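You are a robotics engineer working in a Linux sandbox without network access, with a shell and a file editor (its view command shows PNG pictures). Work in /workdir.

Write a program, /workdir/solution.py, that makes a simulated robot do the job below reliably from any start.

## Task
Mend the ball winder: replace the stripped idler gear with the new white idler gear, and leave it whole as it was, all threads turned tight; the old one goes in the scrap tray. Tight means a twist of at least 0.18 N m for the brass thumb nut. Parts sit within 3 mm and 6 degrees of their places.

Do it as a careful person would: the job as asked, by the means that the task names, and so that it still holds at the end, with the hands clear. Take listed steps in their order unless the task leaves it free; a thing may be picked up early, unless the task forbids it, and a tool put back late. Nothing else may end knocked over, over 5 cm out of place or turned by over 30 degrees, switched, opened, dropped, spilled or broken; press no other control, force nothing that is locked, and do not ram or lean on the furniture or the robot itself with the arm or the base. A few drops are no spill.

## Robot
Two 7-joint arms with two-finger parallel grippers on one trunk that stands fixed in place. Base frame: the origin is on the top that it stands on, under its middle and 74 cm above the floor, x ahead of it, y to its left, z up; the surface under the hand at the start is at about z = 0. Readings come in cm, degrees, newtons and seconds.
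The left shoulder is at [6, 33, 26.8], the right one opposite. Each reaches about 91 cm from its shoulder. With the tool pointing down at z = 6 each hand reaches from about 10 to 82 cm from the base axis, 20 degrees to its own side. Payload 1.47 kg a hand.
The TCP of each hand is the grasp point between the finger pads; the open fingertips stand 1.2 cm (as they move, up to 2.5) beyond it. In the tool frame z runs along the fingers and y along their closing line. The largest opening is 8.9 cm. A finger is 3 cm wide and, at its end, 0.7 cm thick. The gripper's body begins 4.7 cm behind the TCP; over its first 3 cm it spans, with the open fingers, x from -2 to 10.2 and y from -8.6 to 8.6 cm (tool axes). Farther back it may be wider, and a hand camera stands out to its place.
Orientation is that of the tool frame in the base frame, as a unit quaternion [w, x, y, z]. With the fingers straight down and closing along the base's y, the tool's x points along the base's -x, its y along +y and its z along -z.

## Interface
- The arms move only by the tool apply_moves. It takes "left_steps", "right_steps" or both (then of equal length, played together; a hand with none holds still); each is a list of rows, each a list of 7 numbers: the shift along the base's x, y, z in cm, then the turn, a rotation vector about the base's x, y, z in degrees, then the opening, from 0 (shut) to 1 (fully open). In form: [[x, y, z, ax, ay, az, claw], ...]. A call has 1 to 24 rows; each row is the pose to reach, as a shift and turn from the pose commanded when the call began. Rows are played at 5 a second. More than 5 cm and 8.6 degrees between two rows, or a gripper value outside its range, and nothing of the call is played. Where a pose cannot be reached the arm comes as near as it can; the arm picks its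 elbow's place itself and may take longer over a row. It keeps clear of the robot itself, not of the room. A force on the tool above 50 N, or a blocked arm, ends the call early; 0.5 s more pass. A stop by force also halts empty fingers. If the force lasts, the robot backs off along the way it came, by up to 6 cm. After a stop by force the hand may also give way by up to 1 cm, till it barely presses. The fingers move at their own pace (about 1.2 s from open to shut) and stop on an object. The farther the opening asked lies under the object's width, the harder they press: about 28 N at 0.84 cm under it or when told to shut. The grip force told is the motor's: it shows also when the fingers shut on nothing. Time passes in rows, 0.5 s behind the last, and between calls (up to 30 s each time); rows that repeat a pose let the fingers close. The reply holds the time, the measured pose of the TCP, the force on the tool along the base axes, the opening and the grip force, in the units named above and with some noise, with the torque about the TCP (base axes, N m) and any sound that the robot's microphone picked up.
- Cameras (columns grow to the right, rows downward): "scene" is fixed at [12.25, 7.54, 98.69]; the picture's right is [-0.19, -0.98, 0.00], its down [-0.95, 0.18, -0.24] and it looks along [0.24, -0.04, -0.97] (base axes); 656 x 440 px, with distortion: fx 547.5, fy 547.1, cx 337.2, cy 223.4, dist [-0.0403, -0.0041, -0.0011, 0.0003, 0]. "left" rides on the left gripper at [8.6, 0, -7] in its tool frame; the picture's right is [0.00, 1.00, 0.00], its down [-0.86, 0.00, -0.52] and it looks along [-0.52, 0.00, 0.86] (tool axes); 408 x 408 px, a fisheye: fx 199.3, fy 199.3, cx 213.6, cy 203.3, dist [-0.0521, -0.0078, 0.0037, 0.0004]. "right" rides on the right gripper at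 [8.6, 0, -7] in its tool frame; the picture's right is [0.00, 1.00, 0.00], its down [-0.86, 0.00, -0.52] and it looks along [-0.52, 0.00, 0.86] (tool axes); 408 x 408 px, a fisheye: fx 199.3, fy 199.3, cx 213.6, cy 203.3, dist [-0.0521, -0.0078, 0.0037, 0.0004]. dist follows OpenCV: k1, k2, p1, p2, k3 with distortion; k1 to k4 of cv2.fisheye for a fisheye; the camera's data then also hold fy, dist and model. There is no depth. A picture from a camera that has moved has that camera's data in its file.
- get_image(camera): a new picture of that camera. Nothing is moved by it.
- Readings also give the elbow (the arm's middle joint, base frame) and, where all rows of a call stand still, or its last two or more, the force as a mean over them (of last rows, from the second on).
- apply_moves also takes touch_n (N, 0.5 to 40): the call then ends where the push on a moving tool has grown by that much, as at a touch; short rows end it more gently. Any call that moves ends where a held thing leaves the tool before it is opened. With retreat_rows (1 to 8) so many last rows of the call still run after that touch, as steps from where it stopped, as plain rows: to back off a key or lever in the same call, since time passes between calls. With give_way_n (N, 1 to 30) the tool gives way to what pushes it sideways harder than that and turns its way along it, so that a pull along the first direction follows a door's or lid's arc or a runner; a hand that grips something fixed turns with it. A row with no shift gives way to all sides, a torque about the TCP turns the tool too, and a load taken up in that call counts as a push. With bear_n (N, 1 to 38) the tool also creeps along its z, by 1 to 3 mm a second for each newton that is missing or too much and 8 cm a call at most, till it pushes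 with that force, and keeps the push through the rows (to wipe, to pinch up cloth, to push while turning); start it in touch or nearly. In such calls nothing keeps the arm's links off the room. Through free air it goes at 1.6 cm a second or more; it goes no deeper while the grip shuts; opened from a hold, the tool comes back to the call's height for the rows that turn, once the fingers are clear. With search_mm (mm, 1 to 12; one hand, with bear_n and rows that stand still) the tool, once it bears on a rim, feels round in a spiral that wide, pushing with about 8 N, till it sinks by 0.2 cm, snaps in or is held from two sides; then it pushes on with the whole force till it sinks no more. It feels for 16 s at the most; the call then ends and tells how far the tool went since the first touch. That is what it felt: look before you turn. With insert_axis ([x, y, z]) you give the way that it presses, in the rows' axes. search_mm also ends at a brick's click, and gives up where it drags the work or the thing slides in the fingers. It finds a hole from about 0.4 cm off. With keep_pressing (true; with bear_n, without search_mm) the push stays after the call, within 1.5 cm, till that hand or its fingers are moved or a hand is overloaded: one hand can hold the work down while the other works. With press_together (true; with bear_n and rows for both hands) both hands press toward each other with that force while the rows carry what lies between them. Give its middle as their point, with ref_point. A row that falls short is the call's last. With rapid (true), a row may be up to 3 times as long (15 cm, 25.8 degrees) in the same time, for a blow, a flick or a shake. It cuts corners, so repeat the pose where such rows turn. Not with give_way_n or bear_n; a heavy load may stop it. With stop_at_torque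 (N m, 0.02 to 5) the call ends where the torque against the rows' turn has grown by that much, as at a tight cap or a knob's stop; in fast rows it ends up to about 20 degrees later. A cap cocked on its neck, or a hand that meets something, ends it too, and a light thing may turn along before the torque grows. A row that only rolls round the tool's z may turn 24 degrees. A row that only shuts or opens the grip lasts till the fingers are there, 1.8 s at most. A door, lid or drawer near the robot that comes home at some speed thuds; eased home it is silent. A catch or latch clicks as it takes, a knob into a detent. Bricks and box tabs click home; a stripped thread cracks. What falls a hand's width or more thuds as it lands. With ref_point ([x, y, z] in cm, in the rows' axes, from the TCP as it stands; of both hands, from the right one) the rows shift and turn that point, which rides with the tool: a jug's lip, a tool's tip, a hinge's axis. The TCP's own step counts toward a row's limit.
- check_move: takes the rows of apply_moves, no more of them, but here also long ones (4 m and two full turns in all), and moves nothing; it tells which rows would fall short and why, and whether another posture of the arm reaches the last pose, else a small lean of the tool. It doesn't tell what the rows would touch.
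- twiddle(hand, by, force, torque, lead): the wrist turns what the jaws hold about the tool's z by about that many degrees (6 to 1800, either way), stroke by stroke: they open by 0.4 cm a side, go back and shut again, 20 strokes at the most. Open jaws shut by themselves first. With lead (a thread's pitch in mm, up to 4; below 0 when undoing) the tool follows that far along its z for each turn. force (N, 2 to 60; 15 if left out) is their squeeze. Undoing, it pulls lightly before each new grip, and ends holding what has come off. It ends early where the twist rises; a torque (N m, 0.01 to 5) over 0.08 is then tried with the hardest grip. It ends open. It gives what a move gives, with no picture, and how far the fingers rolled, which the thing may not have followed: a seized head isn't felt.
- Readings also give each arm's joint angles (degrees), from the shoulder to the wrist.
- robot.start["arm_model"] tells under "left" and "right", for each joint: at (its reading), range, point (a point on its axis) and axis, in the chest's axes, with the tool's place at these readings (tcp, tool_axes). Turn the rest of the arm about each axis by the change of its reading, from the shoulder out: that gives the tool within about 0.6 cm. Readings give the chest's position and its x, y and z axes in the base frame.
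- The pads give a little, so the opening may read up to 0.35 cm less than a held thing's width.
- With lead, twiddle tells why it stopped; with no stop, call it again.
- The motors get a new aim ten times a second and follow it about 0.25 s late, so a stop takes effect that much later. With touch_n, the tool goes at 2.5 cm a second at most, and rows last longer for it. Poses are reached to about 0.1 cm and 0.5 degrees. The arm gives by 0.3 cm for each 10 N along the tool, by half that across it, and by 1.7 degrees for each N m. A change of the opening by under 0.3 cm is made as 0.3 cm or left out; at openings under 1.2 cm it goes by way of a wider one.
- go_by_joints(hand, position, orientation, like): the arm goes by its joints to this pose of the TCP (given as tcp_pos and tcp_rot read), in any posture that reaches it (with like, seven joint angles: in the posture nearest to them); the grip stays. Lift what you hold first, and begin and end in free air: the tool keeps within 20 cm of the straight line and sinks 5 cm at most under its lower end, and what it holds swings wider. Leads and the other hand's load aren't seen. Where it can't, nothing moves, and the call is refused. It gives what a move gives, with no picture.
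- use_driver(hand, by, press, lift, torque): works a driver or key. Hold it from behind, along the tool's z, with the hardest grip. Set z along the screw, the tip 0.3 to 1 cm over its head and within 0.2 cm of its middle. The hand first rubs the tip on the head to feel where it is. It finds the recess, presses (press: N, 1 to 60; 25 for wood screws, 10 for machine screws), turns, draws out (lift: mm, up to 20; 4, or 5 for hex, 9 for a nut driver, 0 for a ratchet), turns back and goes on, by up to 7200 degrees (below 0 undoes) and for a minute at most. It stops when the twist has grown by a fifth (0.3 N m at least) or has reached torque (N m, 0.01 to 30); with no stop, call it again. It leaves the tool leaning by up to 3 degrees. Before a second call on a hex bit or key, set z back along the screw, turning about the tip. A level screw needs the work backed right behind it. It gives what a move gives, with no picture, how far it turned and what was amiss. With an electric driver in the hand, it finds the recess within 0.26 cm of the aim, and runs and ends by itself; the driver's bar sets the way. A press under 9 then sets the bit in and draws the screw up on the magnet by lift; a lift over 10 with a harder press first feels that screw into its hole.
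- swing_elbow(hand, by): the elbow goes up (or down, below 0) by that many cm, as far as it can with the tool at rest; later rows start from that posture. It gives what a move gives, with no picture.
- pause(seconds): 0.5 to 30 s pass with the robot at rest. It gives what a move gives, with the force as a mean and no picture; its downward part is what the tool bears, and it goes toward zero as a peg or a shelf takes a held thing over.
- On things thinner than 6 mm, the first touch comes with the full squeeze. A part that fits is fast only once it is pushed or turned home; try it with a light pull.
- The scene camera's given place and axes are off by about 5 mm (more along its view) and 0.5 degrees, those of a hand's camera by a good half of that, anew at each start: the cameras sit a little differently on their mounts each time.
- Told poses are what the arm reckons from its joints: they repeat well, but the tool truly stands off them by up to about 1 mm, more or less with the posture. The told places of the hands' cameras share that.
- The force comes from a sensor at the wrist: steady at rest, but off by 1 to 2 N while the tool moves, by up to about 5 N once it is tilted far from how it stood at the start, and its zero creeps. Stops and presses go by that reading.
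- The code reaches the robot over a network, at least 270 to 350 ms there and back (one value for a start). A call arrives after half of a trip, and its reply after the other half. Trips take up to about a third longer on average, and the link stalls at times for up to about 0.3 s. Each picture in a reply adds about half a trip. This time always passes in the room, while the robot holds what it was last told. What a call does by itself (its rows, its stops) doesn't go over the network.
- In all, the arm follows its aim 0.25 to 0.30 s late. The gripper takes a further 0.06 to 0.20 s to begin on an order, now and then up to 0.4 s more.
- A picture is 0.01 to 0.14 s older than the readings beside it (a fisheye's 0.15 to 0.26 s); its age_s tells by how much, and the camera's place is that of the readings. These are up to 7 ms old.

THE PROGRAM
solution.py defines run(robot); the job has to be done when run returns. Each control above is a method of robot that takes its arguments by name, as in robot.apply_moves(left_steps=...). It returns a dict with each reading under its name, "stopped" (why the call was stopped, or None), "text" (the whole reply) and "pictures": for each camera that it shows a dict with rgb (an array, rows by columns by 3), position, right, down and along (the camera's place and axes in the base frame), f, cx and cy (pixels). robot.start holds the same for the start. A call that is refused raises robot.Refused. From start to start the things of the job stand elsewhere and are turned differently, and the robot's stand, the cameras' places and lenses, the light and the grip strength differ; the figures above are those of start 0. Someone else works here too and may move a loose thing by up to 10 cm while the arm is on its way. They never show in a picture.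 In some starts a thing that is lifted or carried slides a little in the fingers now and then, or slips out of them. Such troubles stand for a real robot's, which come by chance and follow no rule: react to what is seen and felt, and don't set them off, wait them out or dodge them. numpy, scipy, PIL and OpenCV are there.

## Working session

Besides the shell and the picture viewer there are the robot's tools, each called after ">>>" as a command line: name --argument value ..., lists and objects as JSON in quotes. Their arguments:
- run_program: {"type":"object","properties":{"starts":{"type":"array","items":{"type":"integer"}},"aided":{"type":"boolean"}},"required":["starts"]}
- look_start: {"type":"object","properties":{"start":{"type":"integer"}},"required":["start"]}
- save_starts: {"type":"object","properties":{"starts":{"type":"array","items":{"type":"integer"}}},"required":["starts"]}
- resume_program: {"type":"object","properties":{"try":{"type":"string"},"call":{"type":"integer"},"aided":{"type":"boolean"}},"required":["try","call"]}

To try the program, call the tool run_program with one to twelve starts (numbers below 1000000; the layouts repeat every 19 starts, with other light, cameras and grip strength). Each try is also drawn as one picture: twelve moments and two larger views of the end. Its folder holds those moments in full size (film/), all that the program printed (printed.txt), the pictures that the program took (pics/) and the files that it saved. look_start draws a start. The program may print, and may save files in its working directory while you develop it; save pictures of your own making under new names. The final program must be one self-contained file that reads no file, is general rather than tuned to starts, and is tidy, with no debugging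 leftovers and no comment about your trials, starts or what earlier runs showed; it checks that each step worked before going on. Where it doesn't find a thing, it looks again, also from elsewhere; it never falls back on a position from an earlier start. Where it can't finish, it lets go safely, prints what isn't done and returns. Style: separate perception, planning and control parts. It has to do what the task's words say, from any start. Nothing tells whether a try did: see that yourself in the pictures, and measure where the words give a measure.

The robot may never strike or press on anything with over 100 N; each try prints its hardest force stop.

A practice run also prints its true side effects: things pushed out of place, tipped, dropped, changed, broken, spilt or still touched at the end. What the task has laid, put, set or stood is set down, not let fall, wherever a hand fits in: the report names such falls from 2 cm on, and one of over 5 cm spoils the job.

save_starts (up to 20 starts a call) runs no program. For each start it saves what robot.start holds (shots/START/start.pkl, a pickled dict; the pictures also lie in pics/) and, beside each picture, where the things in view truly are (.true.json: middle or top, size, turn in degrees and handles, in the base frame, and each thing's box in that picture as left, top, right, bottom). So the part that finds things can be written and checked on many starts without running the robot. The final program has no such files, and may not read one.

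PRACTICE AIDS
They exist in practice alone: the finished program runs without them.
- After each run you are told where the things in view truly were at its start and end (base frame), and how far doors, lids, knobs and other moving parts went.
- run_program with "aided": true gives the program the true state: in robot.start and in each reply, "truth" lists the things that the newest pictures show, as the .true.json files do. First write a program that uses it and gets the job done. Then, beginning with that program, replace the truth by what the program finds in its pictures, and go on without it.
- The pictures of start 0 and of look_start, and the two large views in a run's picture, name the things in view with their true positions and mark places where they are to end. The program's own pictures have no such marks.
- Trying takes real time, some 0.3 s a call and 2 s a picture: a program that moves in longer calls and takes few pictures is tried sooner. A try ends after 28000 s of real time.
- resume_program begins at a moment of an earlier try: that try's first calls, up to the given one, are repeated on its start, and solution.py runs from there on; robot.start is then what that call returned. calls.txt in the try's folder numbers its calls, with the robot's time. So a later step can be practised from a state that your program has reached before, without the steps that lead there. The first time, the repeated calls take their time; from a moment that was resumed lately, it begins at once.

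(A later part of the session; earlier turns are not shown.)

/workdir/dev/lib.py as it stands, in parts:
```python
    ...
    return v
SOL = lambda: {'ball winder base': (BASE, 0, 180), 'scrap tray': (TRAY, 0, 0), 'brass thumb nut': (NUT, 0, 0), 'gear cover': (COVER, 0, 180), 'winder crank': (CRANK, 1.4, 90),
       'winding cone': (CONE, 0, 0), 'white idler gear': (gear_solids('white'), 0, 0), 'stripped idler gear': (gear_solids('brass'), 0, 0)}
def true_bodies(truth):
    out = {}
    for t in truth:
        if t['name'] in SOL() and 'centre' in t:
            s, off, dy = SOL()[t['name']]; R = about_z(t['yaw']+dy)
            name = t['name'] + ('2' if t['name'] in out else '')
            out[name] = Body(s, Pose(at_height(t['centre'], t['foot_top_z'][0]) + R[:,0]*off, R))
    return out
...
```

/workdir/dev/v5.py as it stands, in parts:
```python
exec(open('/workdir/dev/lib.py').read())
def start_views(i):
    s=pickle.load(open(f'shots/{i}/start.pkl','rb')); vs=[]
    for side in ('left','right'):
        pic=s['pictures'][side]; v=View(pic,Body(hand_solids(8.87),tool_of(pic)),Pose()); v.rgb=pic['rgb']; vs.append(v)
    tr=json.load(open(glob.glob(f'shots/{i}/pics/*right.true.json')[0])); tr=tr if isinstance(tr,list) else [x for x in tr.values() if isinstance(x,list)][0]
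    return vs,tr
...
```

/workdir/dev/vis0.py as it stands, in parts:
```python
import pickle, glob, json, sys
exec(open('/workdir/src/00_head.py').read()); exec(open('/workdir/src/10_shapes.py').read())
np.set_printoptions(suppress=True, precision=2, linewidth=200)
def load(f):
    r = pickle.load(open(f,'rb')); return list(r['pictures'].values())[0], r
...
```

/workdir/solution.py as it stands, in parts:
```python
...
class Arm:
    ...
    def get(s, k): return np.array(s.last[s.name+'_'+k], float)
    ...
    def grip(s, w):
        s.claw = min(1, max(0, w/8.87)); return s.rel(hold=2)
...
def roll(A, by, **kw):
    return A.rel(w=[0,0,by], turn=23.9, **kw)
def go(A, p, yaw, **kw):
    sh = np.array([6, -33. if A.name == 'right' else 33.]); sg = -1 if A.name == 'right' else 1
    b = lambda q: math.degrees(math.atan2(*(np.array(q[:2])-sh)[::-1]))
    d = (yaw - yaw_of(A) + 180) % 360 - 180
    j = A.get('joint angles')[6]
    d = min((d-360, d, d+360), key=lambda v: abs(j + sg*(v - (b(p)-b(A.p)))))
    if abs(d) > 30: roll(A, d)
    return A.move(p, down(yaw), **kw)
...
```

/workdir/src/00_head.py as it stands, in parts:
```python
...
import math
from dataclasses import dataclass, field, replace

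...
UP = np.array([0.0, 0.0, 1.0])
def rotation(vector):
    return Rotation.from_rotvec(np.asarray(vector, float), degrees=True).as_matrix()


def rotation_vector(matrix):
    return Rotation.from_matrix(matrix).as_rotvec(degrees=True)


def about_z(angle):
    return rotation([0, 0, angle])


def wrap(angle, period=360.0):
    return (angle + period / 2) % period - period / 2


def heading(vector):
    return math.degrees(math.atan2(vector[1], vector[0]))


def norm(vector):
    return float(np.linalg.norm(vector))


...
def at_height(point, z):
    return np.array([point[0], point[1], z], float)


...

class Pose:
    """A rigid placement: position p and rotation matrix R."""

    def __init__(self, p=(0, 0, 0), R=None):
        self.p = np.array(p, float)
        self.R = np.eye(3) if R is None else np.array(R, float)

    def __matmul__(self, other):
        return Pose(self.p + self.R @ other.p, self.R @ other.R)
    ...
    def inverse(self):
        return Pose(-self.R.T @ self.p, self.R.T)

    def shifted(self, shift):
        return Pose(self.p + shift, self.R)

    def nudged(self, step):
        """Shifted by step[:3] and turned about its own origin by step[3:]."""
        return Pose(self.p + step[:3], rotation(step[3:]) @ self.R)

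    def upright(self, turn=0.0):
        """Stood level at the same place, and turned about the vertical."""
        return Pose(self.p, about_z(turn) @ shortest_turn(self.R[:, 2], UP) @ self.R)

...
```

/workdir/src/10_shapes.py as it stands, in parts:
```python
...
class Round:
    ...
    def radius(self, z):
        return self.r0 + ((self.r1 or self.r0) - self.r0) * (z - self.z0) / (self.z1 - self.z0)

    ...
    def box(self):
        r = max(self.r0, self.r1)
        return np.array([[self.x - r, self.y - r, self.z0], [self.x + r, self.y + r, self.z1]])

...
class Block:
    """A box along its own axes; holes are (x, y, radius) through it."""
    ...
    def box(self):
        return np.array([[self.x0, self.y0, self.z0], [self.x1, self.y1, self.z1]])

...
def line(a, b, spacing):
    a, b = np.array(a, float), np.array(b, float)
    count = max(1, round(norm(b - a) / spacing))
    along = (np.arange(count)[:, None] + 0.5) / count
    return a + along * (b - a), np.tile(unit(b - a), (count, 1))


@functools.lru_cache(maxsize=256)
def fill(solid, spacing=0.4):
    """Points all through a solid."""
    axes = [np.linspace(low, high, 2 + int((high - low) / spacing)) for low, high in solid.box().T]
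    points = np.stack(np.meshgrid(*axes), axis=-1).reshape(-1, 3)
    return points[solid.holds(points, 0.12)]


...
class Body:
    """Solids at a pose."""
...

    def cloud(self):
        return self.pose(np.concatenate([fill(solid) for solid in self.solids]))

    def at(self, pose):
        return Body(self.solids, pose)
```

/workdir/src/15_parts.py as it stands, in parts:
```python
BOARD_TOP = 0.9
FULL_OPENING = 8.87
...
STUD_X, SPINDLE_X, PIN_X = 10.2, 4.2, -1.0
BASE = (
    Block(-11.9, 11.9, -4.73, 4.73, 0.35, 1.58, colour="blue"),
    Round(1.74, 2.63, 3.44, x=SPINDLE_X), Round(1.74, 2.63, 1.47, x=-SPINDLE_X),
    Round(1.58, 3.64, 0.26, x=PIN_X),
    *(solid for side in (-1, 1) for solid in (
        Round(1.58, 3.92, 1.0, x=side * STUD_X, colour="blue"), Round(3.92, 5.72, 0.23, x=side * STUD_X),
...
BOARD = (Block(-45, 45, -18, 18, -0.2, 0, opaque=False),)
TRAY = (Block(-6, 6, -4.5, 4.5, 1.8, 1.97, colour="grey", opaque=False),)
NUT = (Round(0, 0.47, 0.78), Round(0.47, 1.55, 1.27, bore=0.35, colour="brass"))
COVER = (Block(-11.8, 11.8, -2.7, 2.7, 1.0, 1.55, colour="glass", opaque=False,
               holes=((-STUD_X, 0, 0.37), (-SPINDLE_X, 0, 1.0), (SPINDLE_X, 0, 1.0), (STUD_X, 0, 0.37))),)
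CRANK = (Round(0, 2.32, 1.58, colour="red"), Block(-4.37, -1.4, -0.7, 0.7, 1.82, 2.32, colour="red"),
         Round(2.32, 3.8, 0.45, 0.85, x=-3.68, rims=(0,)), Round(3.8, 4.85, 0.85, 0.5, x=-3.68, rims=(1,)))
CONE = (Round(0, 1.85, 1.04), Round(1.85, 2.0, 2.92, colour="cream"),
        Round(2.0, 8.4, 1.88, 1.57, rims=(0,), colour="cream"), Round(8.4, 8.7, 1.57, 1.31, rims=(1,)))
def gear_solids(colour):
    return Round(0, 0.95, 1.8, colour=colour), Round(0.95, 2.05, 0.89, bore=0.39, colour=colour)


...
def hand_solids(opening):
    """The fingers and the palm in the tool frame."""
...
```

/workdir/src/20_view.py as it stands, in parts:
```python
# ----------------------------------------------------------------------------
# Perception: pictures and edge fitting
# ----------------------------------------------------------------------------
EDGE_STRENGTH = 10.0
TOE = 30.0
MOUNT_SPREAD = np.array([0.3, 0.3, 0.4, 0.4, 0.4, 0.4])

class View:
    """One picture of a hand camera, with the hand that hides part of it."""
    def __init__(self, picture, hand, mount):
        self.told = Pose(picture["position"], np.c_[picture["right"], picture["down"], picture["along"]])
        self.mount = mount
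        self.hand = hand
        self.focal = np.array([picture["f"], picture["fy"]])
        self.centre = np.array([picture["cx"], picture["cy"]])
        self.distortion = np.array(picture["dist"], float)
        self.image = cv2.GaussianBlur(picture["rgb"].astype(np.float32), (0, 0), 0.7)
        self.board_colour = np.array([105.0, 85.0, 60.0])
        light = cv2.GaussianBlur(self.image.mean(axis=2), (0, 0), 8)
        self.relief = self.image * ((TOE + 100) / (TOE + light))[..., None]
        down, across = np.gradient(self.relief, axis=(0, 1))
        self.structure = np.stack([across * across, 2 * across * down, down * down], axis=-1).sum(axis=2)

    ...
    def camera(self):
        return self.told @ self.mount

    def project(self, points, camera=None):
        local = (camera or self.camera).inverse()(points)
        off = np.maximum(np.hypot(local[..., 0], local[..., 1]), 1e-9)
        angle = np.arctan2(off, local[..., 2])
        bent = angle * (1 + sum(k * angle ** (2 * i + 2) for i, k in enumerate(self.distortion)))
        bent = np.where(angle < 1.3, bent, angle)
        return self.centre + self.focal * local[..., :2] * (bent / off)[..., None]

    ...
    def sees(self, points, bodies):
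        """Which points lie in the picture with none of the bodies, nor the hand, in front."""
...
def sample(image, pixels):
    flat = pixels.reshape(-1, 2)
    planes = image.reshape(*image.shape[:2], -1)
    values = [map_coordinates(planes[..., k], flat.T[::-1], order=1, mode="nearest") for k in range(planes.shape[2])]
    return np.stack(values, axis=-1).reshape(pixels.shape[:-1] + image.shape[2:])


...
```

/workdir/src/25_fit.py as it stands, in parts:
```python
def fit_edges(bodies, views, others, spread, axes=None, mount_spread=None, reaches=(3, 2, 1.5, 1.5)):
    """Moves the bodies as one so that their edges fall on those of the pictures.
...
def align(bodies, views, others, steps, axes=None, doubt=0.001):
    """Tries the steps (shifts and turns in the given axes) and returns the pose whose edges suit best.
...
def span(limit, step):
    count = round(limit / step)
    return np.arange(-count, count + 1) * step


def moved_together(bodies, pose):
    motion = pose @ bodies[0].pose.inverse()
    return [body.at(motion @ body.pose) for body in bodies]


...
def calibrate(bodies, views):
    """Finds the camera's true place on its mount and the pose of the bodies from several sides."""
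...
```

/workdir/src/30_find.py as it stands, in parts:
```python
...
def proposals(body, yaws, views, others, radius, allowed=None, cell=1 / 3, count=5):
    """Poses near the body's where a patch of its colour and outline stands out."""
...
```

```bash
cd /workdir; python3 - <<'E'
s=open('src/20_view.py').read()
s=s.replace("((TOE + 100) / (TOE + light))","(130 / (30 + light))").replace("TOE = 30.0\n","")
open('src/20_view.py','w').write(s)
s=open('src/10_shapes.py').read()
s=s.replace("def fill(solid, spacing=0.4):","def fill(solid, spacing):").replace('''    def cloud(self):
        return self.pose(np.concatenate([fill(solid) for solid in self.solids]))''','''    def cloud(self, spacing=0.4):
        return self.pose(np.concatenate([fill(solid, spacing) for solid in self.solids]))''')
open('src/10_shapes.py','w').write(s)
s=open('src/00_head.py').read()
s=s.replace('''class Pose:''','''def downward(facing):
    """The tool pointing down, its camera side towards the given heading."""
    return about_z(facing) @ np.diag([1.0, -1.0, -1.0])


class Pose:''')
s=s.replace('''    def nudged(''','''    def raised(self, height):
        return self.shifted(height * UP)

    def level_with(self, z):
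        return Pose(at_height(self.p, z), self.R)

    def nudged(''')
s=s.replace("from dataclasses import dataclass, field, replace","from dataclasses import dataclass")
open('src/00_head.py','w').write(s)
s=open('src/15_parts.py').read()
s+='''@dataclass(eq=False)
class Thing:
    """Something on the board. It looks the same after a turn by period, which is 0 if it is round."""
    name: str
    solids: tuple
    period: float
    pose: Pose = None

    @property
    def body(self):
        return Body(self.solids, self.pose)

    @property
    def yaw_spread(self):
        return 30 / np.abs(Body(self.solids, Pose()).cloud()[:, 0]).max() if self.period else 0.0


@dataclass(eq=False)
class Part(Thing):
    """A part of the winder that the hand moves."""
    seat: Pose = None     # its place in the frame of the base
    hold: float = 0.0     # height of the TCP over its foot when it is gripped
    width: float = 0.0    # what the jaws close on
    perch: float = 0.0    # how far over its seat it rests before it is pushed or turned home
    seated: bool = True

    @property
    def gap(self):
        """The opening with which the fingers come and go."""
        return self.width + 1.6


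'''
open('src/15_parts.py','w').write(s)
E
cat > src/35_scene.py <<'E'
# ----------------------------------------------------------------------------
# Perception: what stands where
# ----------------------------------------------------------------------------

GOOD_EDGES = 0.5
GOOD_COLOUR = 0.35


class Scene:
    """The things of the job and where the pictures put them."""

    def __init__(self):
        self.mount = Pose()
        self.board = Thing("board", BOARD, 180)
        self.base = Thing("winder", BASE, 360)
        self.tray = Thing("scrap tray", TRAY, 180)
        self.cone = Part("cone", CONE, 0, seat=Pose([-SPINDLE_X, 0, 4.8]), hold=7.3, width=3.45, perch=0.12)
        self.crank = Part("crank", CRANK, 360, seat=Pose([SPINDLE_X, 0, 4.8]), hold=2.9, width=3.2, perch=0.12)
        self.nuts = [Part(f"nut at the {end}", NUT, 0, seat=Pose([x, 0, 4.5]), hold=2.75, width=2.5, perch=0.54)
                     for end, x in (("crank", STUD_X), ("cone", -STUD_X))]
        self.cover = Part("cover", COVER, 180, seat=Pose([0, 0, 2.9]), hold=2.45, width=5.4)
        self.old_gear, self.new_gear = (
            Part(name, gear_solids(colour), 0, seat=Pose([PIN_X, 0, 1.7]), hold=2.65, width=3.45, seated=seated)
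            for name, colour, seated in (("stripped gear", "brass", True), ("white gear", "white", False)))
        self.parts = [self.cone, self.crank, *self.nuts, self.cover, self.old_gear, self.new_gear]

    def things(self, *without):
        return [thing for thing in (self.base, self.tray, *self.parts)
                if thing.pose is not None and thing not in without]

    def bodies(self, *without):
        return [thing.body for thing in self.things(*without)]

    def winder(self):
        return [self.base, *(part for part in self.parts if part.seated)]

    def seat_of(self, part):
        return self.base.pose @ part.seat

    def put_winder(self, pose):
        self.base.pose = pose
        for part in self.winder()[1:]:
            part.pose = self.seat_of(part)

    def on_board(self, points, margin=0.0):
        local = np.abs(self.board.pose.inverse()(points)[..., :2])
        return np.all(local < BOARD[0].box()[1, :2] - margin, axis=-1)

    def in_tray(self, part):
        return bool(np.all(np.abs(self.tray.pose.inverse()(part.pose.p)[:2]) < (4.2, 2.7)))

    def judge_light(self, view):
        """Takes the colour of the lit, bare board as the measure for all other colours."""
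        x, y = np.meshgrid(span(42, 1.5), span(15, 1.5))
        points = self.board.pose(np.c_[x.ravel(), y.ravel(), np.zeros(x.size)])
        colours = sample(view.image, view.project(points[view.sees(points, self.bodies())]))
        if len(colours) > 40:
            order = np.argsort(colours.sum(axis=1))
            view.board_colour = np.median(colours[order[len(order) * 4 // 10:len(order) * 8 // 10]], axis=0)

    # The winder and the board

    def rough_winder(self, pose):
        """The winder at a pose, without the crank's arm, which may point anywhere."""
        return [Body(BASE, pose), *(Body(part.solids[:1] if part is self.crank else part.solids, pose @ part.seat)
                                    for part in self.winder()[1:])]

    def find_winder(self, views):
        """Finds the whole winder roughly, anywhere in front of the robot."""
        best, best_score = None, 0.48
        for pose in proposals(Body(BASE, Pose([35, 0, BOARD_TOP])), range(0, 360, 6), views, [], 65, cell=0.6):
            bodies = [body for body in self.rough_winder(pose) if body.solids not in (COVER, self.old_gear.solids)]
            score = colour_match(bodies, views, [])
            if score > best_score:
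                best, best_score = pose, score
        if best is not None:
            self.put_winder(best)
        return best is not None

    def survey(self, views, wide_views):
        """From views round the winder: the camera's mount, the winder, the board and the crank's heading."""
        pose = calibrate(self.rough_winder(self.base.pose), views)
        if edge_match(self.rough_winder(pose), views, [])[0] < 0.6:
            return False
        self.mount = views[0].mount
        self.put_winder(pose)
        self.board.pose = align([Body(BOARD, pose)], wide_views, self.bodies(),
                                [span(12, 0.4), span(9, 0.3), [0], [0], [0], [0]])
        others = self.bodies(self.crank)
        turned = max((self.crank.pose.upright(turn) for turn in range(0, 360, 6)),
                     key=lambda crank: colour_match([Body(CRANK[1:2], crank)], views, others))
        turned = align([Body(CRANK, turned)], views, others, [[0]] * 5 + [span(12, 1.5)])
        turned = fit_edges([Body(CRANK, turned)], views, others, [0.05, 0.05, 0, 0, 0, 3])
        self.crank.seat = self.crank.seat.upright(turned.yaw - pose.yaw)
        self.put_winder(pose)
        return True

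    def follow_winder(self, view):
        """Measures the winder anew, as it creeps a little under the work."""
        bodies, others = [thing.body for thing in self.winder()], self.bodies(*self.winder())
        for limit in (0.3, 1.5):
            pose = align(bodies, [view], others, [span(limit, limit / 6)] * 2 + [[0]] * 3 + [span(4 * limit, limit)])
            pose = fit_edges(moved_together(bodies, pose), [view], others, [0.3, 0.3, 0, 0, 0, 1])
            if edge_match(moved_together(bodies, pose), [view], others)[0] > 0.55:
                self.put_winder(pose)
                return True
        return False

    # Single things

    def in_sight(self, thing, view):
        """The share of the thing that the view shows."""
        return view.sees(thing.body.cloud(), self.bodies(thing)).mean()

    def settle(self, thing, pose, views, limit=0.8):
        """Fits the standing thing near a pose. Gives the pose and a score, which is 0 if it isn't there."""
        body, others, turn = Body(thing.solids, pose), self.bodies(thing), thing.yaw_spread
        pose = align([body], views, others,
                     [span(limit, 0.1)] * 2 + [[0]] * 3 + [span(turn * 1.5, turn / 4) if turn else [0]], doubt=0.03)
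        body = body.at(fit_edges([body.at(pose)], views, others, [0.3, 0.3, 0, 0, 0, turn]))
        edges, count = edge_match([body], views, others)
        colour = colour_match([body], views, others)
        good = count > 15 and edges > GOOD_EDGES and colour > GOOD_COLOUR
        return body.pose, edges * min(1.0, 0.5 + colour) if good else 0.0

    def confirm(self, thing, view):
        pose, score = self.settle(thing, thing.pose, [view])
        if score:
            thing.pose = pose
        return bool(score)

    def search(self, thing, views, centre, radius):
        """Looks for the thing standing on the board within a radius."""
        others = self.bodies(thing)
        body = Body(thing.solids, Pose(at_height(centre, BOARD_TOP)))
        yaws = np.arange(0, thing.period, 1.5 * thing.yaw_spread) if thing.period else [0]
        found = [self.settle(thing, pose, views)
                 for pose in proposals(body, yaws, views, others, radius, self.on_board)]
        pose, score = max(found, key=lambda candidate: candidate[1], default=(None, 0))
        if score:
            thing.pose = pose
        return bool(score)

    def keep_track(self, view, held):
        """Follows the loose things in view, as someone may have moved one."""
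        for thing in self.things(held, *self.winder()):
            if self.in_sight(thing, view) > 0.7 and norm(thing.pose.p - view.camera.p) < 30:
                if not self.settle(thing, thing.pose, [view])[1]:
                    self.search(thing, [view], thing.pose.p, 12)

    def slide_in_hand(self, part, view):
        """The pose of a held part, which may have slid or turned between the fingers."""
        body, axes, turn = part.body, view.hand.pose.R, part.yaw_spread
        pose = align([body], [view], [], [[0], [0], span(1.2, 0.1), [0], span(6, 3),
                                          span(turn, turn / 4) if turn else [0]], axes, doubt=0.1)
        pose = fit_edges([body.at(pose)], [view], [], [0.04, 0.04, 0.4, 0, 2, turn], axes)
        if part is not self.cover and Pose(R=part.pose.R.T @ pose.R).tilt < 4:
            pose = fit_edges([body.at(Pose(pose.p, part.pose.R))], [view], [], [0.02, 0.02, 0.4, 0, 0, turn], axes)
        return pose


E
cat > src/50_plan.py <<'E'
# ----------------------------------------------------------------------------
# Planning
# ----------------------------------------------------------------------------

GRIPPER_BODY = Block(-2, 10.2, -8.6, 8.6, -9, -4.7)
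REACH = (21.0, 66.0)
WRIST_ROOM = 155.0
BACKDROP_HEIGHT = 28.0


def hand_cloud(opening):
    return Body((*hand_solids(round(opening, 1))[1:], GRIPPER_BODY), Pose()).cloud(0.9)


class Terrain:
    """The height of the given points over each spot of the table, widened by a margin."""
    CELL = 0.5
    CORNER = np.array([-20.0, -110.0])
    SHAPE = (240, 440)

    def __init__(self, clouds, margin):
        heights = np.full(self.SHAPE, -99.0, np.float32)
        for cloud in clouds:
            np.maximum.at(heights, self.cells(cloud), cloud[:, 2])
        size = 2 * round(margin / self.CELL) + 1
        self.heights = cv2.dilate(heights, cv2.getStructuringElement(cv2.MORPH_ELLIPSE, (size, size)))

    def cells(self, points):
        index = np.round((points[:, :2] - self.CORNER) / self.CELL).astype(int)
        return tuple(np.clip(index, 0, np.array(self.SHAPE) - 1).T)

    def clearance(self, points):
        """How far the points stay above it."""
        return float(np.min(points[:, 2] - self.heights[self.cells(points)]))


def between(start, end, turn, share):
    """A pose on the straight way from start to end, on which the tool turns so far about the vertical."""
    rest = rotation_vector(about_z(-turn) @ end.R @ start.R.T)
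    return Pose(start.p + share * (end.p - start.p), about_z(share * turn) @ rotation(share * rest) @ start.R)


class Planner:
    """Chooses grips, parking places and heights for the hand at one shoulder."""

    def __init__(self, scene, shoulder):
        self.scene = scene
        self.shoulder = shoulder

    def bearing(self, point):
        return heading(point - self.shoulder)

    def reaches(self, tool):
        return (REACH[0] < norm((tool.p - self.shoulder)[:2]) < REACH[1]
                and abs(wrap(tool.yaw - self.bearing(tool.p))) < WRIST_ROOM)

    def backdrop(self):
        """A wall for the leaflet and whatever else stands behind the board."""
        board = self.scene.board.pose
        if board is None:
            return np.zeros((0, 3))
        far = np.sign(board.R[:, 1] @ board.p)
        x, y = np.meshgrid(span(45, 0.4), far * (BOARD[0].y1 + np.arange(1, 15, 0.4)))
        return board(np.c_[x.ravel(), y.ravel(), np.full(x.size, BACKDROP_HEIGHT)])

    def terrain(self, margin, *without, extra=()):
        clouds = [body.cloud() for body in (*self.scene.bodies(*without), *extra)]
        return Terrain([*clouds, self.backdrop()], margin)

    def travel_height(self, start, end, turn, opening, held=None, grip=None):
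        """The least height of the TCP at which hand and load pass over everything."""
        cloud = hand_cloud(opening)
        if held:
            cloud = np.r_[cloud, Body(held.solids, grip).cloud(0.8)]
        terrain = self.terrain(1.0, held)
        count = 2 + int(norm(end.p - start.p) + abs(turn) / 5)
        clouds = [between(start, end, turn, share).level_with(0)(cloud) for share in np.linspace(0, 1, count)]
        return 1.0 + max(max(-terrain.clearance(points), BOARD_TOP + 0.5 - points[:, 2].min()) for points in clouds)

    def grasp(self, part, pose=None):
        """The tool's pose to take a standing part: as along the winder as there is room for."""
        pose = pose or part.pose
        if part.seated and pose is part.pose:
            return self.handy([Pose(pose.p + part.hold * UP, downward(pose.yaw + turn)) for turn in (0, 180)])
        first = pose.yaw if part.period else self.scene.base.pose.yaw
        turns = (0, 180) if part.period else sorted(range(-180, 180, 15), key=abs)
        tools = [Pose(pose.p + part.hold * UP, downward(first + turn)) for turn in turns]
        cloud = hand_cloud(part.gap)
        for margin in (1.0, 0.5, 0.0):
            terrain = self.terrain(margin, part)
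            free = [tool for tool in tools if terrain.clearance(tool(cloud)) > 0.2]
            if free:
                return self.handy(free)
        return self.handy(tools)

    def handy(self, tools):
        """The first of the poses that the wrist can take."""
        return next((tool for tool in tools if abs(wrap(tool.yaw - self.bearing(tool.p))) < WRIST_ROOM), tools[0])

    def seating(self, part, grip):
        """The tool's pose that brings the held part to its seat."""
        seat = self.scene.seat_of(part)
        tools = [seat.upright(turn) @ grip.inverse() for turn in ((0,) if part.period == 360 else (0, 180))]
        return self.handy(sorted(tools, key=lambda tool: abs(wrap(tool.yaw - seat.yaw))))

    def scrapping(self, part, grip):
        """The tool's pose that stands the held part on the floor of the tray."""
        floor = self.scene.tray.pose.raised(0.4)
        tools = [Pose(floor.p, self.scene.base.pose.R).upright(turn) @ grip.inverse()
                 for turn in sorted(range(-180, 180, 30), key=abs)]
        terrain, cloud = self.terrain(0.5, part), hand_cloud(part.gap)
        return self.handy([tool for tool in tools if terrain.clearance(tool(cloud)) > 0.2] or tools)

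    def parking(self, part, grip, near):
        """The tool's pose that stands the held part on a free spot of the board."""
        scene, kept = self.scene, []
        if scene.cover.seated:
            spot = self.free_spot(scene.cover, Pose([0, 0, -scene.cover.hold], downward(0)).inverse().inverse(),
                                  scene.base.pose.p, [], part)
            kept = [(scene.cover, spot)] if spot else []
        spot = self.free_spot(part, grip, near, kept) or self.free_spot(part, grip, near, [])
        return spot and spot @ grip.inverse()

    def free_spot(self, part, grip, near, kept, *ignored):
        """The nearest pose on the board that leaves room for the hand, here and at the other parts."""
        scene = self.scene
        waiting = [(other, other.pose) for other in scene.parts if other.pose is not None and not other.seated
                   and other is not part and other not in ignored]
        visits = [*waiting, *kept, (scene.new_gear, scene.seat_of(scene.new_gear)),
                  (scene.cover, scene.seat_of(scene.cover)), (scene.old_gear, scene.tray.pose)]
        hands = [Pose(pose.p + other.hold * UP, downward(pose.yaw if other.period else scene.base.pose.yaw))
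                 (hand_cloud(other.gap)) * (1, 1, -1) for other, pose in visits]
        ceiling = Terrain(hands, 1.5)
        extra = [Body(other.solids, pose) for other, pose in kept]
        near_things, round_things = (self.terrain(margin, part, *ignored, extra=extra) for margin in (1.0, 2.5))
        own, hand = Body(part.solids, Pose()).cloud(0.8), hand_cloud(part.gap)
        x, y = np.meshgrid(span(26, 1), span(19, 1))
        spots = scene.base.pose(np.c_[x.ravel(), y.ravel(), np.zeros(x.size)])
        spots = spots[np.argsort(np.linalg.norm((spots - near)[:, :2], axis=1))]
        for turn in (0, 90, -90, 180):
            for point in spots:
                pose = Pose(point, scene.seat_of(part).R).upright(turn)
                tool, cloud = pose @ grip.inverse(), pose(own)
                if (self.reaches(tool) and scene.on_board(cloud, 1.5).all()
                        and round_things.clearance(cloud) > 50 and near_things.clearance(tool(hand)) > 0.5
                        and ceiling.clearance(cloud * (1, 1, -1)) > 0.5):
                    return pose
        return None


E
sed -i 's/Pose(\[0, 0, -scene.cover.hold\], downward(0)).inverse().inverse(),/Pose([0, 0, scene.cover.hold], downward(0)),/' src/50_plan.py
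cat > src/60_arm.py <<'E'
# ----------------------------------------------------------------------------
# Control: one arm
# ----------------------------------------------------------------------------

ROWS_PER_CALL = 20
ROLL_PER_ROW = 23.9


class Setback(Exception):
    """A step did not work and may be tried again."""


class Arm:
    """Moves of one arm, by poses in the base frame."""

    def __init__(self, robot, side):
        self.robot, self.side = robot, side
        self.reply = robot.start
        self.claw = min(1.0, self.opening / FULL_OPENING)
        model = robot.start["arm_model"][side]
        self.shoulder = np.array(model["point"][0], float) + robot.start["chest position"]
        self.wrist_sense = np.sign(np.dot(model["axis"][6], np.array(model["tool_axes"])[2])) * -1

    def reading(self, name):
        return np.array(self.reply[f"{self.side}_{name}"], float)

    @property
    def pose(self):
        return Pose(self.reading("tcp_pos"), Rotation.from_quat(np.roll(self.reading("tcp_rot"), -1)).as_matrix())

    @property
    def opening(self):
        return float(self.reading("opening"))

    @property
    def wrist(self):
        """The last joint's angle, counted as the tool turns about the vertical."""
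        return self.wrist_sense * self.reading("joint angles")[6]

    def heard(self, sound):
        return any(line.startswith("heard") and sound in line for line in self.reply["text"].splitlines())

    def view(self, mount, picture=None):
        picture = picture or self.robot.get_image(camera=self.side)["pictures"][self.side]
        return View(picture, Body(hand_solids(round(self.opening, 1)), self.pose), mount)

    def play(self, steps, **options):
        """Plays rows of a shift and a turn. Tells whether they ran to their end."""
        rows = [[*map(float, step), self.claw] for step in steps]
        self.reply = self.robot.apply_moves(**{f"{self.side}_steps": rows}, **options)
        if "out of reach" in self.reply["text"]:
            raise Setback("the hand cannot reach its aim")
        return not self.reply["stopped"]

    def turn_to(self, target):
        """The turn about the vertical that brings the tool to the target and keeps the wrist in range."""
        swing = wrap(heading(target.p - self.shoulder) - heading(self.pose.p - self.shoulder))
        turn = wrap(heading(target.R[:, 1]) - heading(self.pose.R[:, 1]))
        return min((turn - 360, turn, turn + 360), key=lambda way: abs(self.wrist + way - swing))

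    def move(self, target, pace=4.0, turn=None, **options):
        """Goes straight to the target at pace cm a row. Tells whether it got there."""
        start = self.pose
        turn = wrap(heading(target.R[:, 1]) - heading(start.R[:, 1])) if turn is None else turn
        tilt = norm(rotation_vector(about_z(-turn) @ target.R @ start.R.T))
        count = max(1, math.ceil(max(norm(target.p - start.p) / pace, math.hypot(turn, tilt) / 8)))
        poses = [between(start, target, turn, i / count) for i in range(count + 1)]
        for first in range(0, count, ROWS_PER_CALL):
            origin = poses[first]
            steps = [np.r_[pose.p - origin.p, rotation_vector(pose.R @ origin.R.T)]
                     for pose in poses[first + 1:first + 1 + ROWS_PER_CALL]]
            if not self.play(steps, **options):
                return False
        return True

    def screw(self, angle, rise=0.0, per_row=ROLL_PER_ROW, **options):
        """Turns the tool about its own axis, counter-clockwise from above, while it rises."""
        count = max(1, math.ceil(abs(angle) / per_row))
        axis = -self.pose.R[:, 2]
        return self.play([np.r_[axis * rise, axis * angle] * (i + 1) / count for i in range(count)], **options)

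    def stay(self, rows, **options):
        return self.play([np.zeros(6)] * rows, **options)

    def set_opening(self, opening):
        self.claw = min(1.0, opening / FULL_OPENING)
        self.stay(2)

    def twiddle(self, **options):
        self.reply = self.robot.twiddle(hand=self.side, **options)
        self.claw = min(1.0, self.opening / FULL_OPENING)


E
cat > src/70_job.py <<'E'
# ----------------------------------------------------------------------------
# Control: the hand's skills
# ----------------------------------------------------------------------------

LOOK_HEIGHT = 12.0
SURVEY_HEIGHT = 18.5
ENTRY_HEIGHT = 2.8
STROKE = 11 * ROLL_PER_ROW
THREAD_PITCH = 0.1
TIGHT_TORQUE = 0.27


class Hand:
    """Looks, travels, takes and puts down with one arm."""

    def __init__(self, arm, scene):
        self.arm, self.scene = arm, scene
        self.planner = Planner(scene, arm.shoulder)
        self.held = self.grip = None

    def look(self):
        self.check_hold()
        view = self.arm.view(self.scene.mount)
        if self.scene.board.pose is not None:
            self.scene.judge_light(view)
        return view

    def check_hold(self):
        part = self.held
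        if part:
            part.pose = self.arm.pose @ self.grip
            if self.arm.opening < 0.8:
                self.held = None
                raise Setback(f"the {part.name} slipped out of the fingers")

    def move(self, target, **options):
        arrived = self.arm.move(target, **options)
        if not arrived and self.held:
            self.arm.stay(4)
        self.check_hold()
        if not arrived and "touch_n" not in options:
            raise Setback("the hand was stopped on its way")
        return arrived

    def feel_to(self, target, pace=0.3, force=3.0):
        """Moves gently till the target or a touch. Tells whether it got there."""
        return self.move(target, pace=pace, touch_n=force)

    def travel(self, target):
        """Goes to the target, or as far down towards it as is safe unseen, over all that is in the way."""
        arm = self.arm
        start, turn = arm.pose, arm.turn_to(target)
        opening = arm.opening if self.held else max(arm.opening, arm.claw * FULL_OPENING)
        height = self.planner.travel_height(start, target, turn, opening, self.held, self.grip)
        pace = 3.0 if self.held else 4.0
        if start.p[2] < height - 0.2:
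            self.move(start.level_with(height), pace=pace / 2)
        self.move(target.level_with(max(height, target.p[2])), pace=pace, turn=turn)
        height = self.planner.travel_height(target, target, 0, opening, self.held, self.grip)
        if arm.pose.p[2] > max(height, target.p[2]) + 0.3:
            self.move(target.level_with(max(height, target.p[2])), pace=pace / 2)

    def look_at(self, point, facing, height=SURVEY_HEIGHT):
        self.travel(self.planner.handy([Pose(at_height(point, height), downward(facing + turn))
                                        for turn in (0, 60, -60)]))
        return self.look()

    def find(self, thing, centre, radius):
        """Searches for a thing round a centre, from one side after another."""
        scene = self.scene
        facing = scene.base.pose.yaw
        spots = [(centre, facing), (centre, facing + 180)]
        spots += [(scene.base.pose([x, 0, 0]), facing + turn) for x in (-24, 0, 24) for turn in (0, 180)]
        for number, (spot, facing) in enumerate(spots):
            if not self.planner.reaches(Pose(spot, downward(self.planner.bearing(spot)))):
                continue
            view = self.look_at(spot, facing)
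            if scene.search(thing, [view], spot, radius if number < 2 else 22):
                return
        raise Setback(f"the {thing.name} is nowhere to be seen")

    def sight(self, part):
        """Measures a part that is to be taken in a new picture."""
        view = self.look()
        if part.seated:
            return self.scene.follow_winder(view)
        return self.scene.confirm(part, view)

    def reach_for(self, part):
        """Brings the open fingers round a part."""
        arm, scene, planner = self.arm, self.scene, self.planner
        arm.claw = part.gap / FULL_OPENING
        for _ in range(5):
            hover = planner.grasp(part)
            self.travel(hover.level_with(max(LOOK_HEIGHT, hover.p[2] + 4)))
            view = self.look()
            if part.seated:
                if not scene.follow_winder(view):
                    raise Setback("the winder is not where it stood")
            elif not scene.confirm(part, view) and not scene.search(part, [view], part.pose.p, 14):
                self.find(part, part.pose.p, 16)
            scene.keep_track(view, part)
            tool = planner.grasp(part)
            if norm((tool.p - hover.p)[:2]) > 1.5 or abs(wrap(tool.yaw - hover.yaw)) > 20:
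                continue
            self.move(tool.level_with(arm.pose.p[2]))
            if self.feel_to(tool, pace=0.5, force=4.0) and self.sight(part):
                self.move(Pose(part.pose.p + part.hold * UP,
                               downward(tool.yaw + (wrap(part.pose.yaw - tool.yaw, 180) if part.period else 0))))
                return
            self.move(arm.pose.level_with(tool.p[2] + 5), pace=1.5)
        raise Setback(f"the fingers do not get round the {part.name}")

    def close_on(self, part):
        """Shuts the fingers on the part between them and notes how it sits there."""
        arm = self.arm
        arm.set_opening(0)
        if abs(arm.opening - part.width) > 0.45:
            arm.set_opening(part.gap)
            raise Setback(f"the fingers missed the {part.name}")
        if not part.seated:
            self.scene.confirm(part, self.look())
        self.take_hold(part)

    def take_hold(self, part):
        if not part.period:
            part.pose = Pose(part.pose.p, about_z(self.arm.pose.yaw))
        self.held, self.grip = part, self.arm.pose.inverse() @ part.pose
        part.seated = False

    def lift_out(self, height=ENTRY_HEIGHT, force=13.0):
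        """Draws the held part straight up."""
        if not self.feel_to(self.arm.pose.raised(height), force=force):
            raise Setback(f"the {self.held.name} does not come off")

    def check_grip(self, view):
        self.held.pose = self.scene.slide_in_hand(self.held, view)
        self.grip = self.arm.pose.inverse() @ self.held.pose

    def release(self, rise=4.0):
        part, self.held = self.held, None
        self.arm.set_opening(part.gap)
        self.move(self.arm.pose.raised(rise), pace=1.0)

    def set_down(self, plan):
        """Stands the held part where plan() puts the tool, after a look at the place."""
        part, scene = self.held, self.scene
        for _ in range(4):
            hover = plan()
            if hover is None:
                raise Setback(f"there is no room for the {part.name}")
            self.travel(hover.raised(3.0))
            view = self.look()
            self.check_grip(view)
            scene.keep_track(view, part)
            tool = plan()
            if tool is not None and norm((tool.p - hover.p)[:2]) < 1.6:
                break
        self.move(tool.level_with(self.arm.pose.p[2]))
        self.feel_to(tool.raised(0.6), pace=0.5)
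        if self.feel_to(tool.raised(-1.2), pace=0.2) or self.arm.pose.p[2] > tool.p[2] + 1.5:
            self.move(tool.raised(3.0), pace=1.0)
            raise Setback(f"the {part.name} did not meet its place")
        part.pose = part.pose.upright().level_with((tool @ self.grip).p[2])
        self.release()
        scene.confirm(part, self.look())

    def park(self):
        part, near = self.held, self.held.pose.p
        self.set_down(lambda: self.planner.parking(part, self.grip, near))

    def height_over_seat(self):
        self.check_hold()
        return self.held.pose.p[2] - self.scene.seat_of(self.held).p[2]

    def bear(self, force, rows, **options):
        self.arm.stay(rows, bear_n=force, **options)
        self.check_hold()

    def thread_on(self, wrist=None):
        """Lowers the held part over its pins till it rests at its perch."""
        arm, part, scene = self.arm, self.held, self.scene

        def aim():
            tool = self.planner.seating(part, self.grip)
            if wrist is None:
                return tool
            facing = arm.pose.yaw + wrist - arm.wrist + self.planner.bearing(tool.p) - self.planner.bearing(arm.pose.p)
            return scene.seat_of(part).upright(facing - scene.base.pose.yaw) @ self.grip.inverse()

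        def resting():
            return self.height_over_seat() < part.perch + 0.3

        for _ in range(3):
            self.travel(aim().raised(ENTRY_HEIGHT))
            for height in (None, ENTRY_HEIGHT):
                if height:
                    self.feel_to(aim().raised(height), pace=0.5)
                view = self.look()
                self.check_grip(view)
                if not scene.follow_winder(view):
                    raise Setback("the winder is not where it stood")
                self.move(aim().level_with(arm.pose.p[2]))
            self.feel_to(aim().raised(-0.6), pace=0.16)
            self.bear(5, 6 if resting() else 16, give_way_n=1)
            if not resting():
                self.bear(8, 4, search_mm=4)
            if resting():
                return
            self.feel_to(aim().raised(ENTRY_HEIGHT), force=10)
        raise Setback(f"the {part.name} does not go onto its place")

    def seat(self, rise=4.0):
        """Lets go of a part that is home."""
        part = self.held
        self.bear(1, 4)
        part.seated = True
        self.scene.put_winder(self.scene.base.pose)
        self.release(rise)

    def snap_home(self):
        for force in (20, 26):
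            self.bear(force, 10, give_way_n=2)
            if self.arm.heard("snap"):
                return
            self.bear(1, 8)
            if not self.feel_to(self.arm.pose.raised(0.6), pace=0.06, force=3.0):
                return
        raise Setback(f"the {self.held.name} does not snap home")

    def wind_wrist(self, angle):
        self.arm.screw(angle - self.arm.wrist)

    def unscrew(self, nut):
        """Turns the nut between the open fingers off its stud, stroke by stroke, and holds it."""
        arm = self.arm
        self.wind_wrist(-STROKE / 2)
        start = Pose(nut.pose.p + nut.hold * UP, downward(arm.pose.yaw))
        rise = THREAD_PITCH * STROKE / 360
        for stroke in range(13):
            self.move(start.raised(min(stroke * rise, nut.perch)))
            arm.set_opening(0)
            if abs(arm.opening - nut.width) > 0.45 or not arm.screw(STROKE, rise):
                arm.set_opening(nut.gap)
                raise Setback(f"the {nut.name} cannot be turned")
            top = arm.pose
            if stroke >= 6:
                if arm.move(top.raised(0.7), pace=0.1, touch_n=4):
                    nut.pose = nut.pose.level_with(arm.pose.p[2] - nut.hold)
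                    return self.take_hold(nut)
                self.move(top)
            arm.set_opening(nut.width + 1.1)
            arm.screw(-STROKE)
        raise Setback(f"the {nut.name} does not come off its stud")

    def screw_home(self):
        """Runs the nut that rests on its stud down and tightens it."""
        arm, nut = self.arm, self.held
        seat = self.scene.seat_of(nut)
        start = Pose(at_height(arm.pose.p, seat.p[2] + nut.perch + nut.hold), downward(arm.pose.yaw))
        fall = THREAD_PITCH * STROKE / 360
        self.held, nut.seated, nut.pose = None, True, seat
        for stroke in range(7):
            if stroke:
                arm.set_opening(0)
            running = arm.screw(-STROKE, -fall, stop_at_torque=0.1)
            arm.set_opening(nut.width + 1.1)
            self.wind_wrist(STROKE / 2)
            self.move(Pose(start.p - (stroke + 1) * fall * UP, downward(arm.pose.yaw)))
            if not running:
                break
        tight = False
        for _ in range(2):
            arm.twiddle(by=540, force=20, torque=TIGHT_TORQUE, lead=10 * THREAD_PITCH)
            tight = "rose to the torque" in arm.reply["text"]
            if tight:
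                break
        arm.set_opening(nut.gap)
        self.move(arm.pose.raised(4.0), pace=1.0)
        if not tight:
            raise Setback(f"the {nut.name} does not get tight")


# ----------------------------------------------------------------------------
# Control: the job
# ----------------------------------------------------------------------------

ATTEMPTS = 5


class Repair:
    def __init__(self, robot):
        self.robot = robot
        self.scene = Scene()
        self.arms = {side: Arm(robot, side) for side in ("right", "left")}
        self.wide_views = [arm.view(Pose(), robot.start["pictures"][side]) for side, arm in self.arms.items()]
        self.hand = None

    def steps(self):
        scene = self.scene
        steps = [("finding the winder", self.find_winder, None), ("measuring the winder", self.survey, None),
                 ("finding the white gear", self.find, scene.new_gear), ("finding the tray", self.find, scene.tray)]
        steps += [(f"taking off the {part.name}", self.take_off, part)
                  for part in (scene.cone, scene.crank, *scene.nuts, scene.cover)]
        steps += [("scrapping the stripped gear", self.scrap, scene.old_gear)]
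        steps += [(f"fitting the {part.name}", self.fit, part)
                  for part in (scene.new_gear, scene.cover, *scene.nuts, scene.crank, scene.cone)]
        return steps

    def run(self):
        steps = self.steps()
        for number, (name, action, thing) in enumerate(steps):
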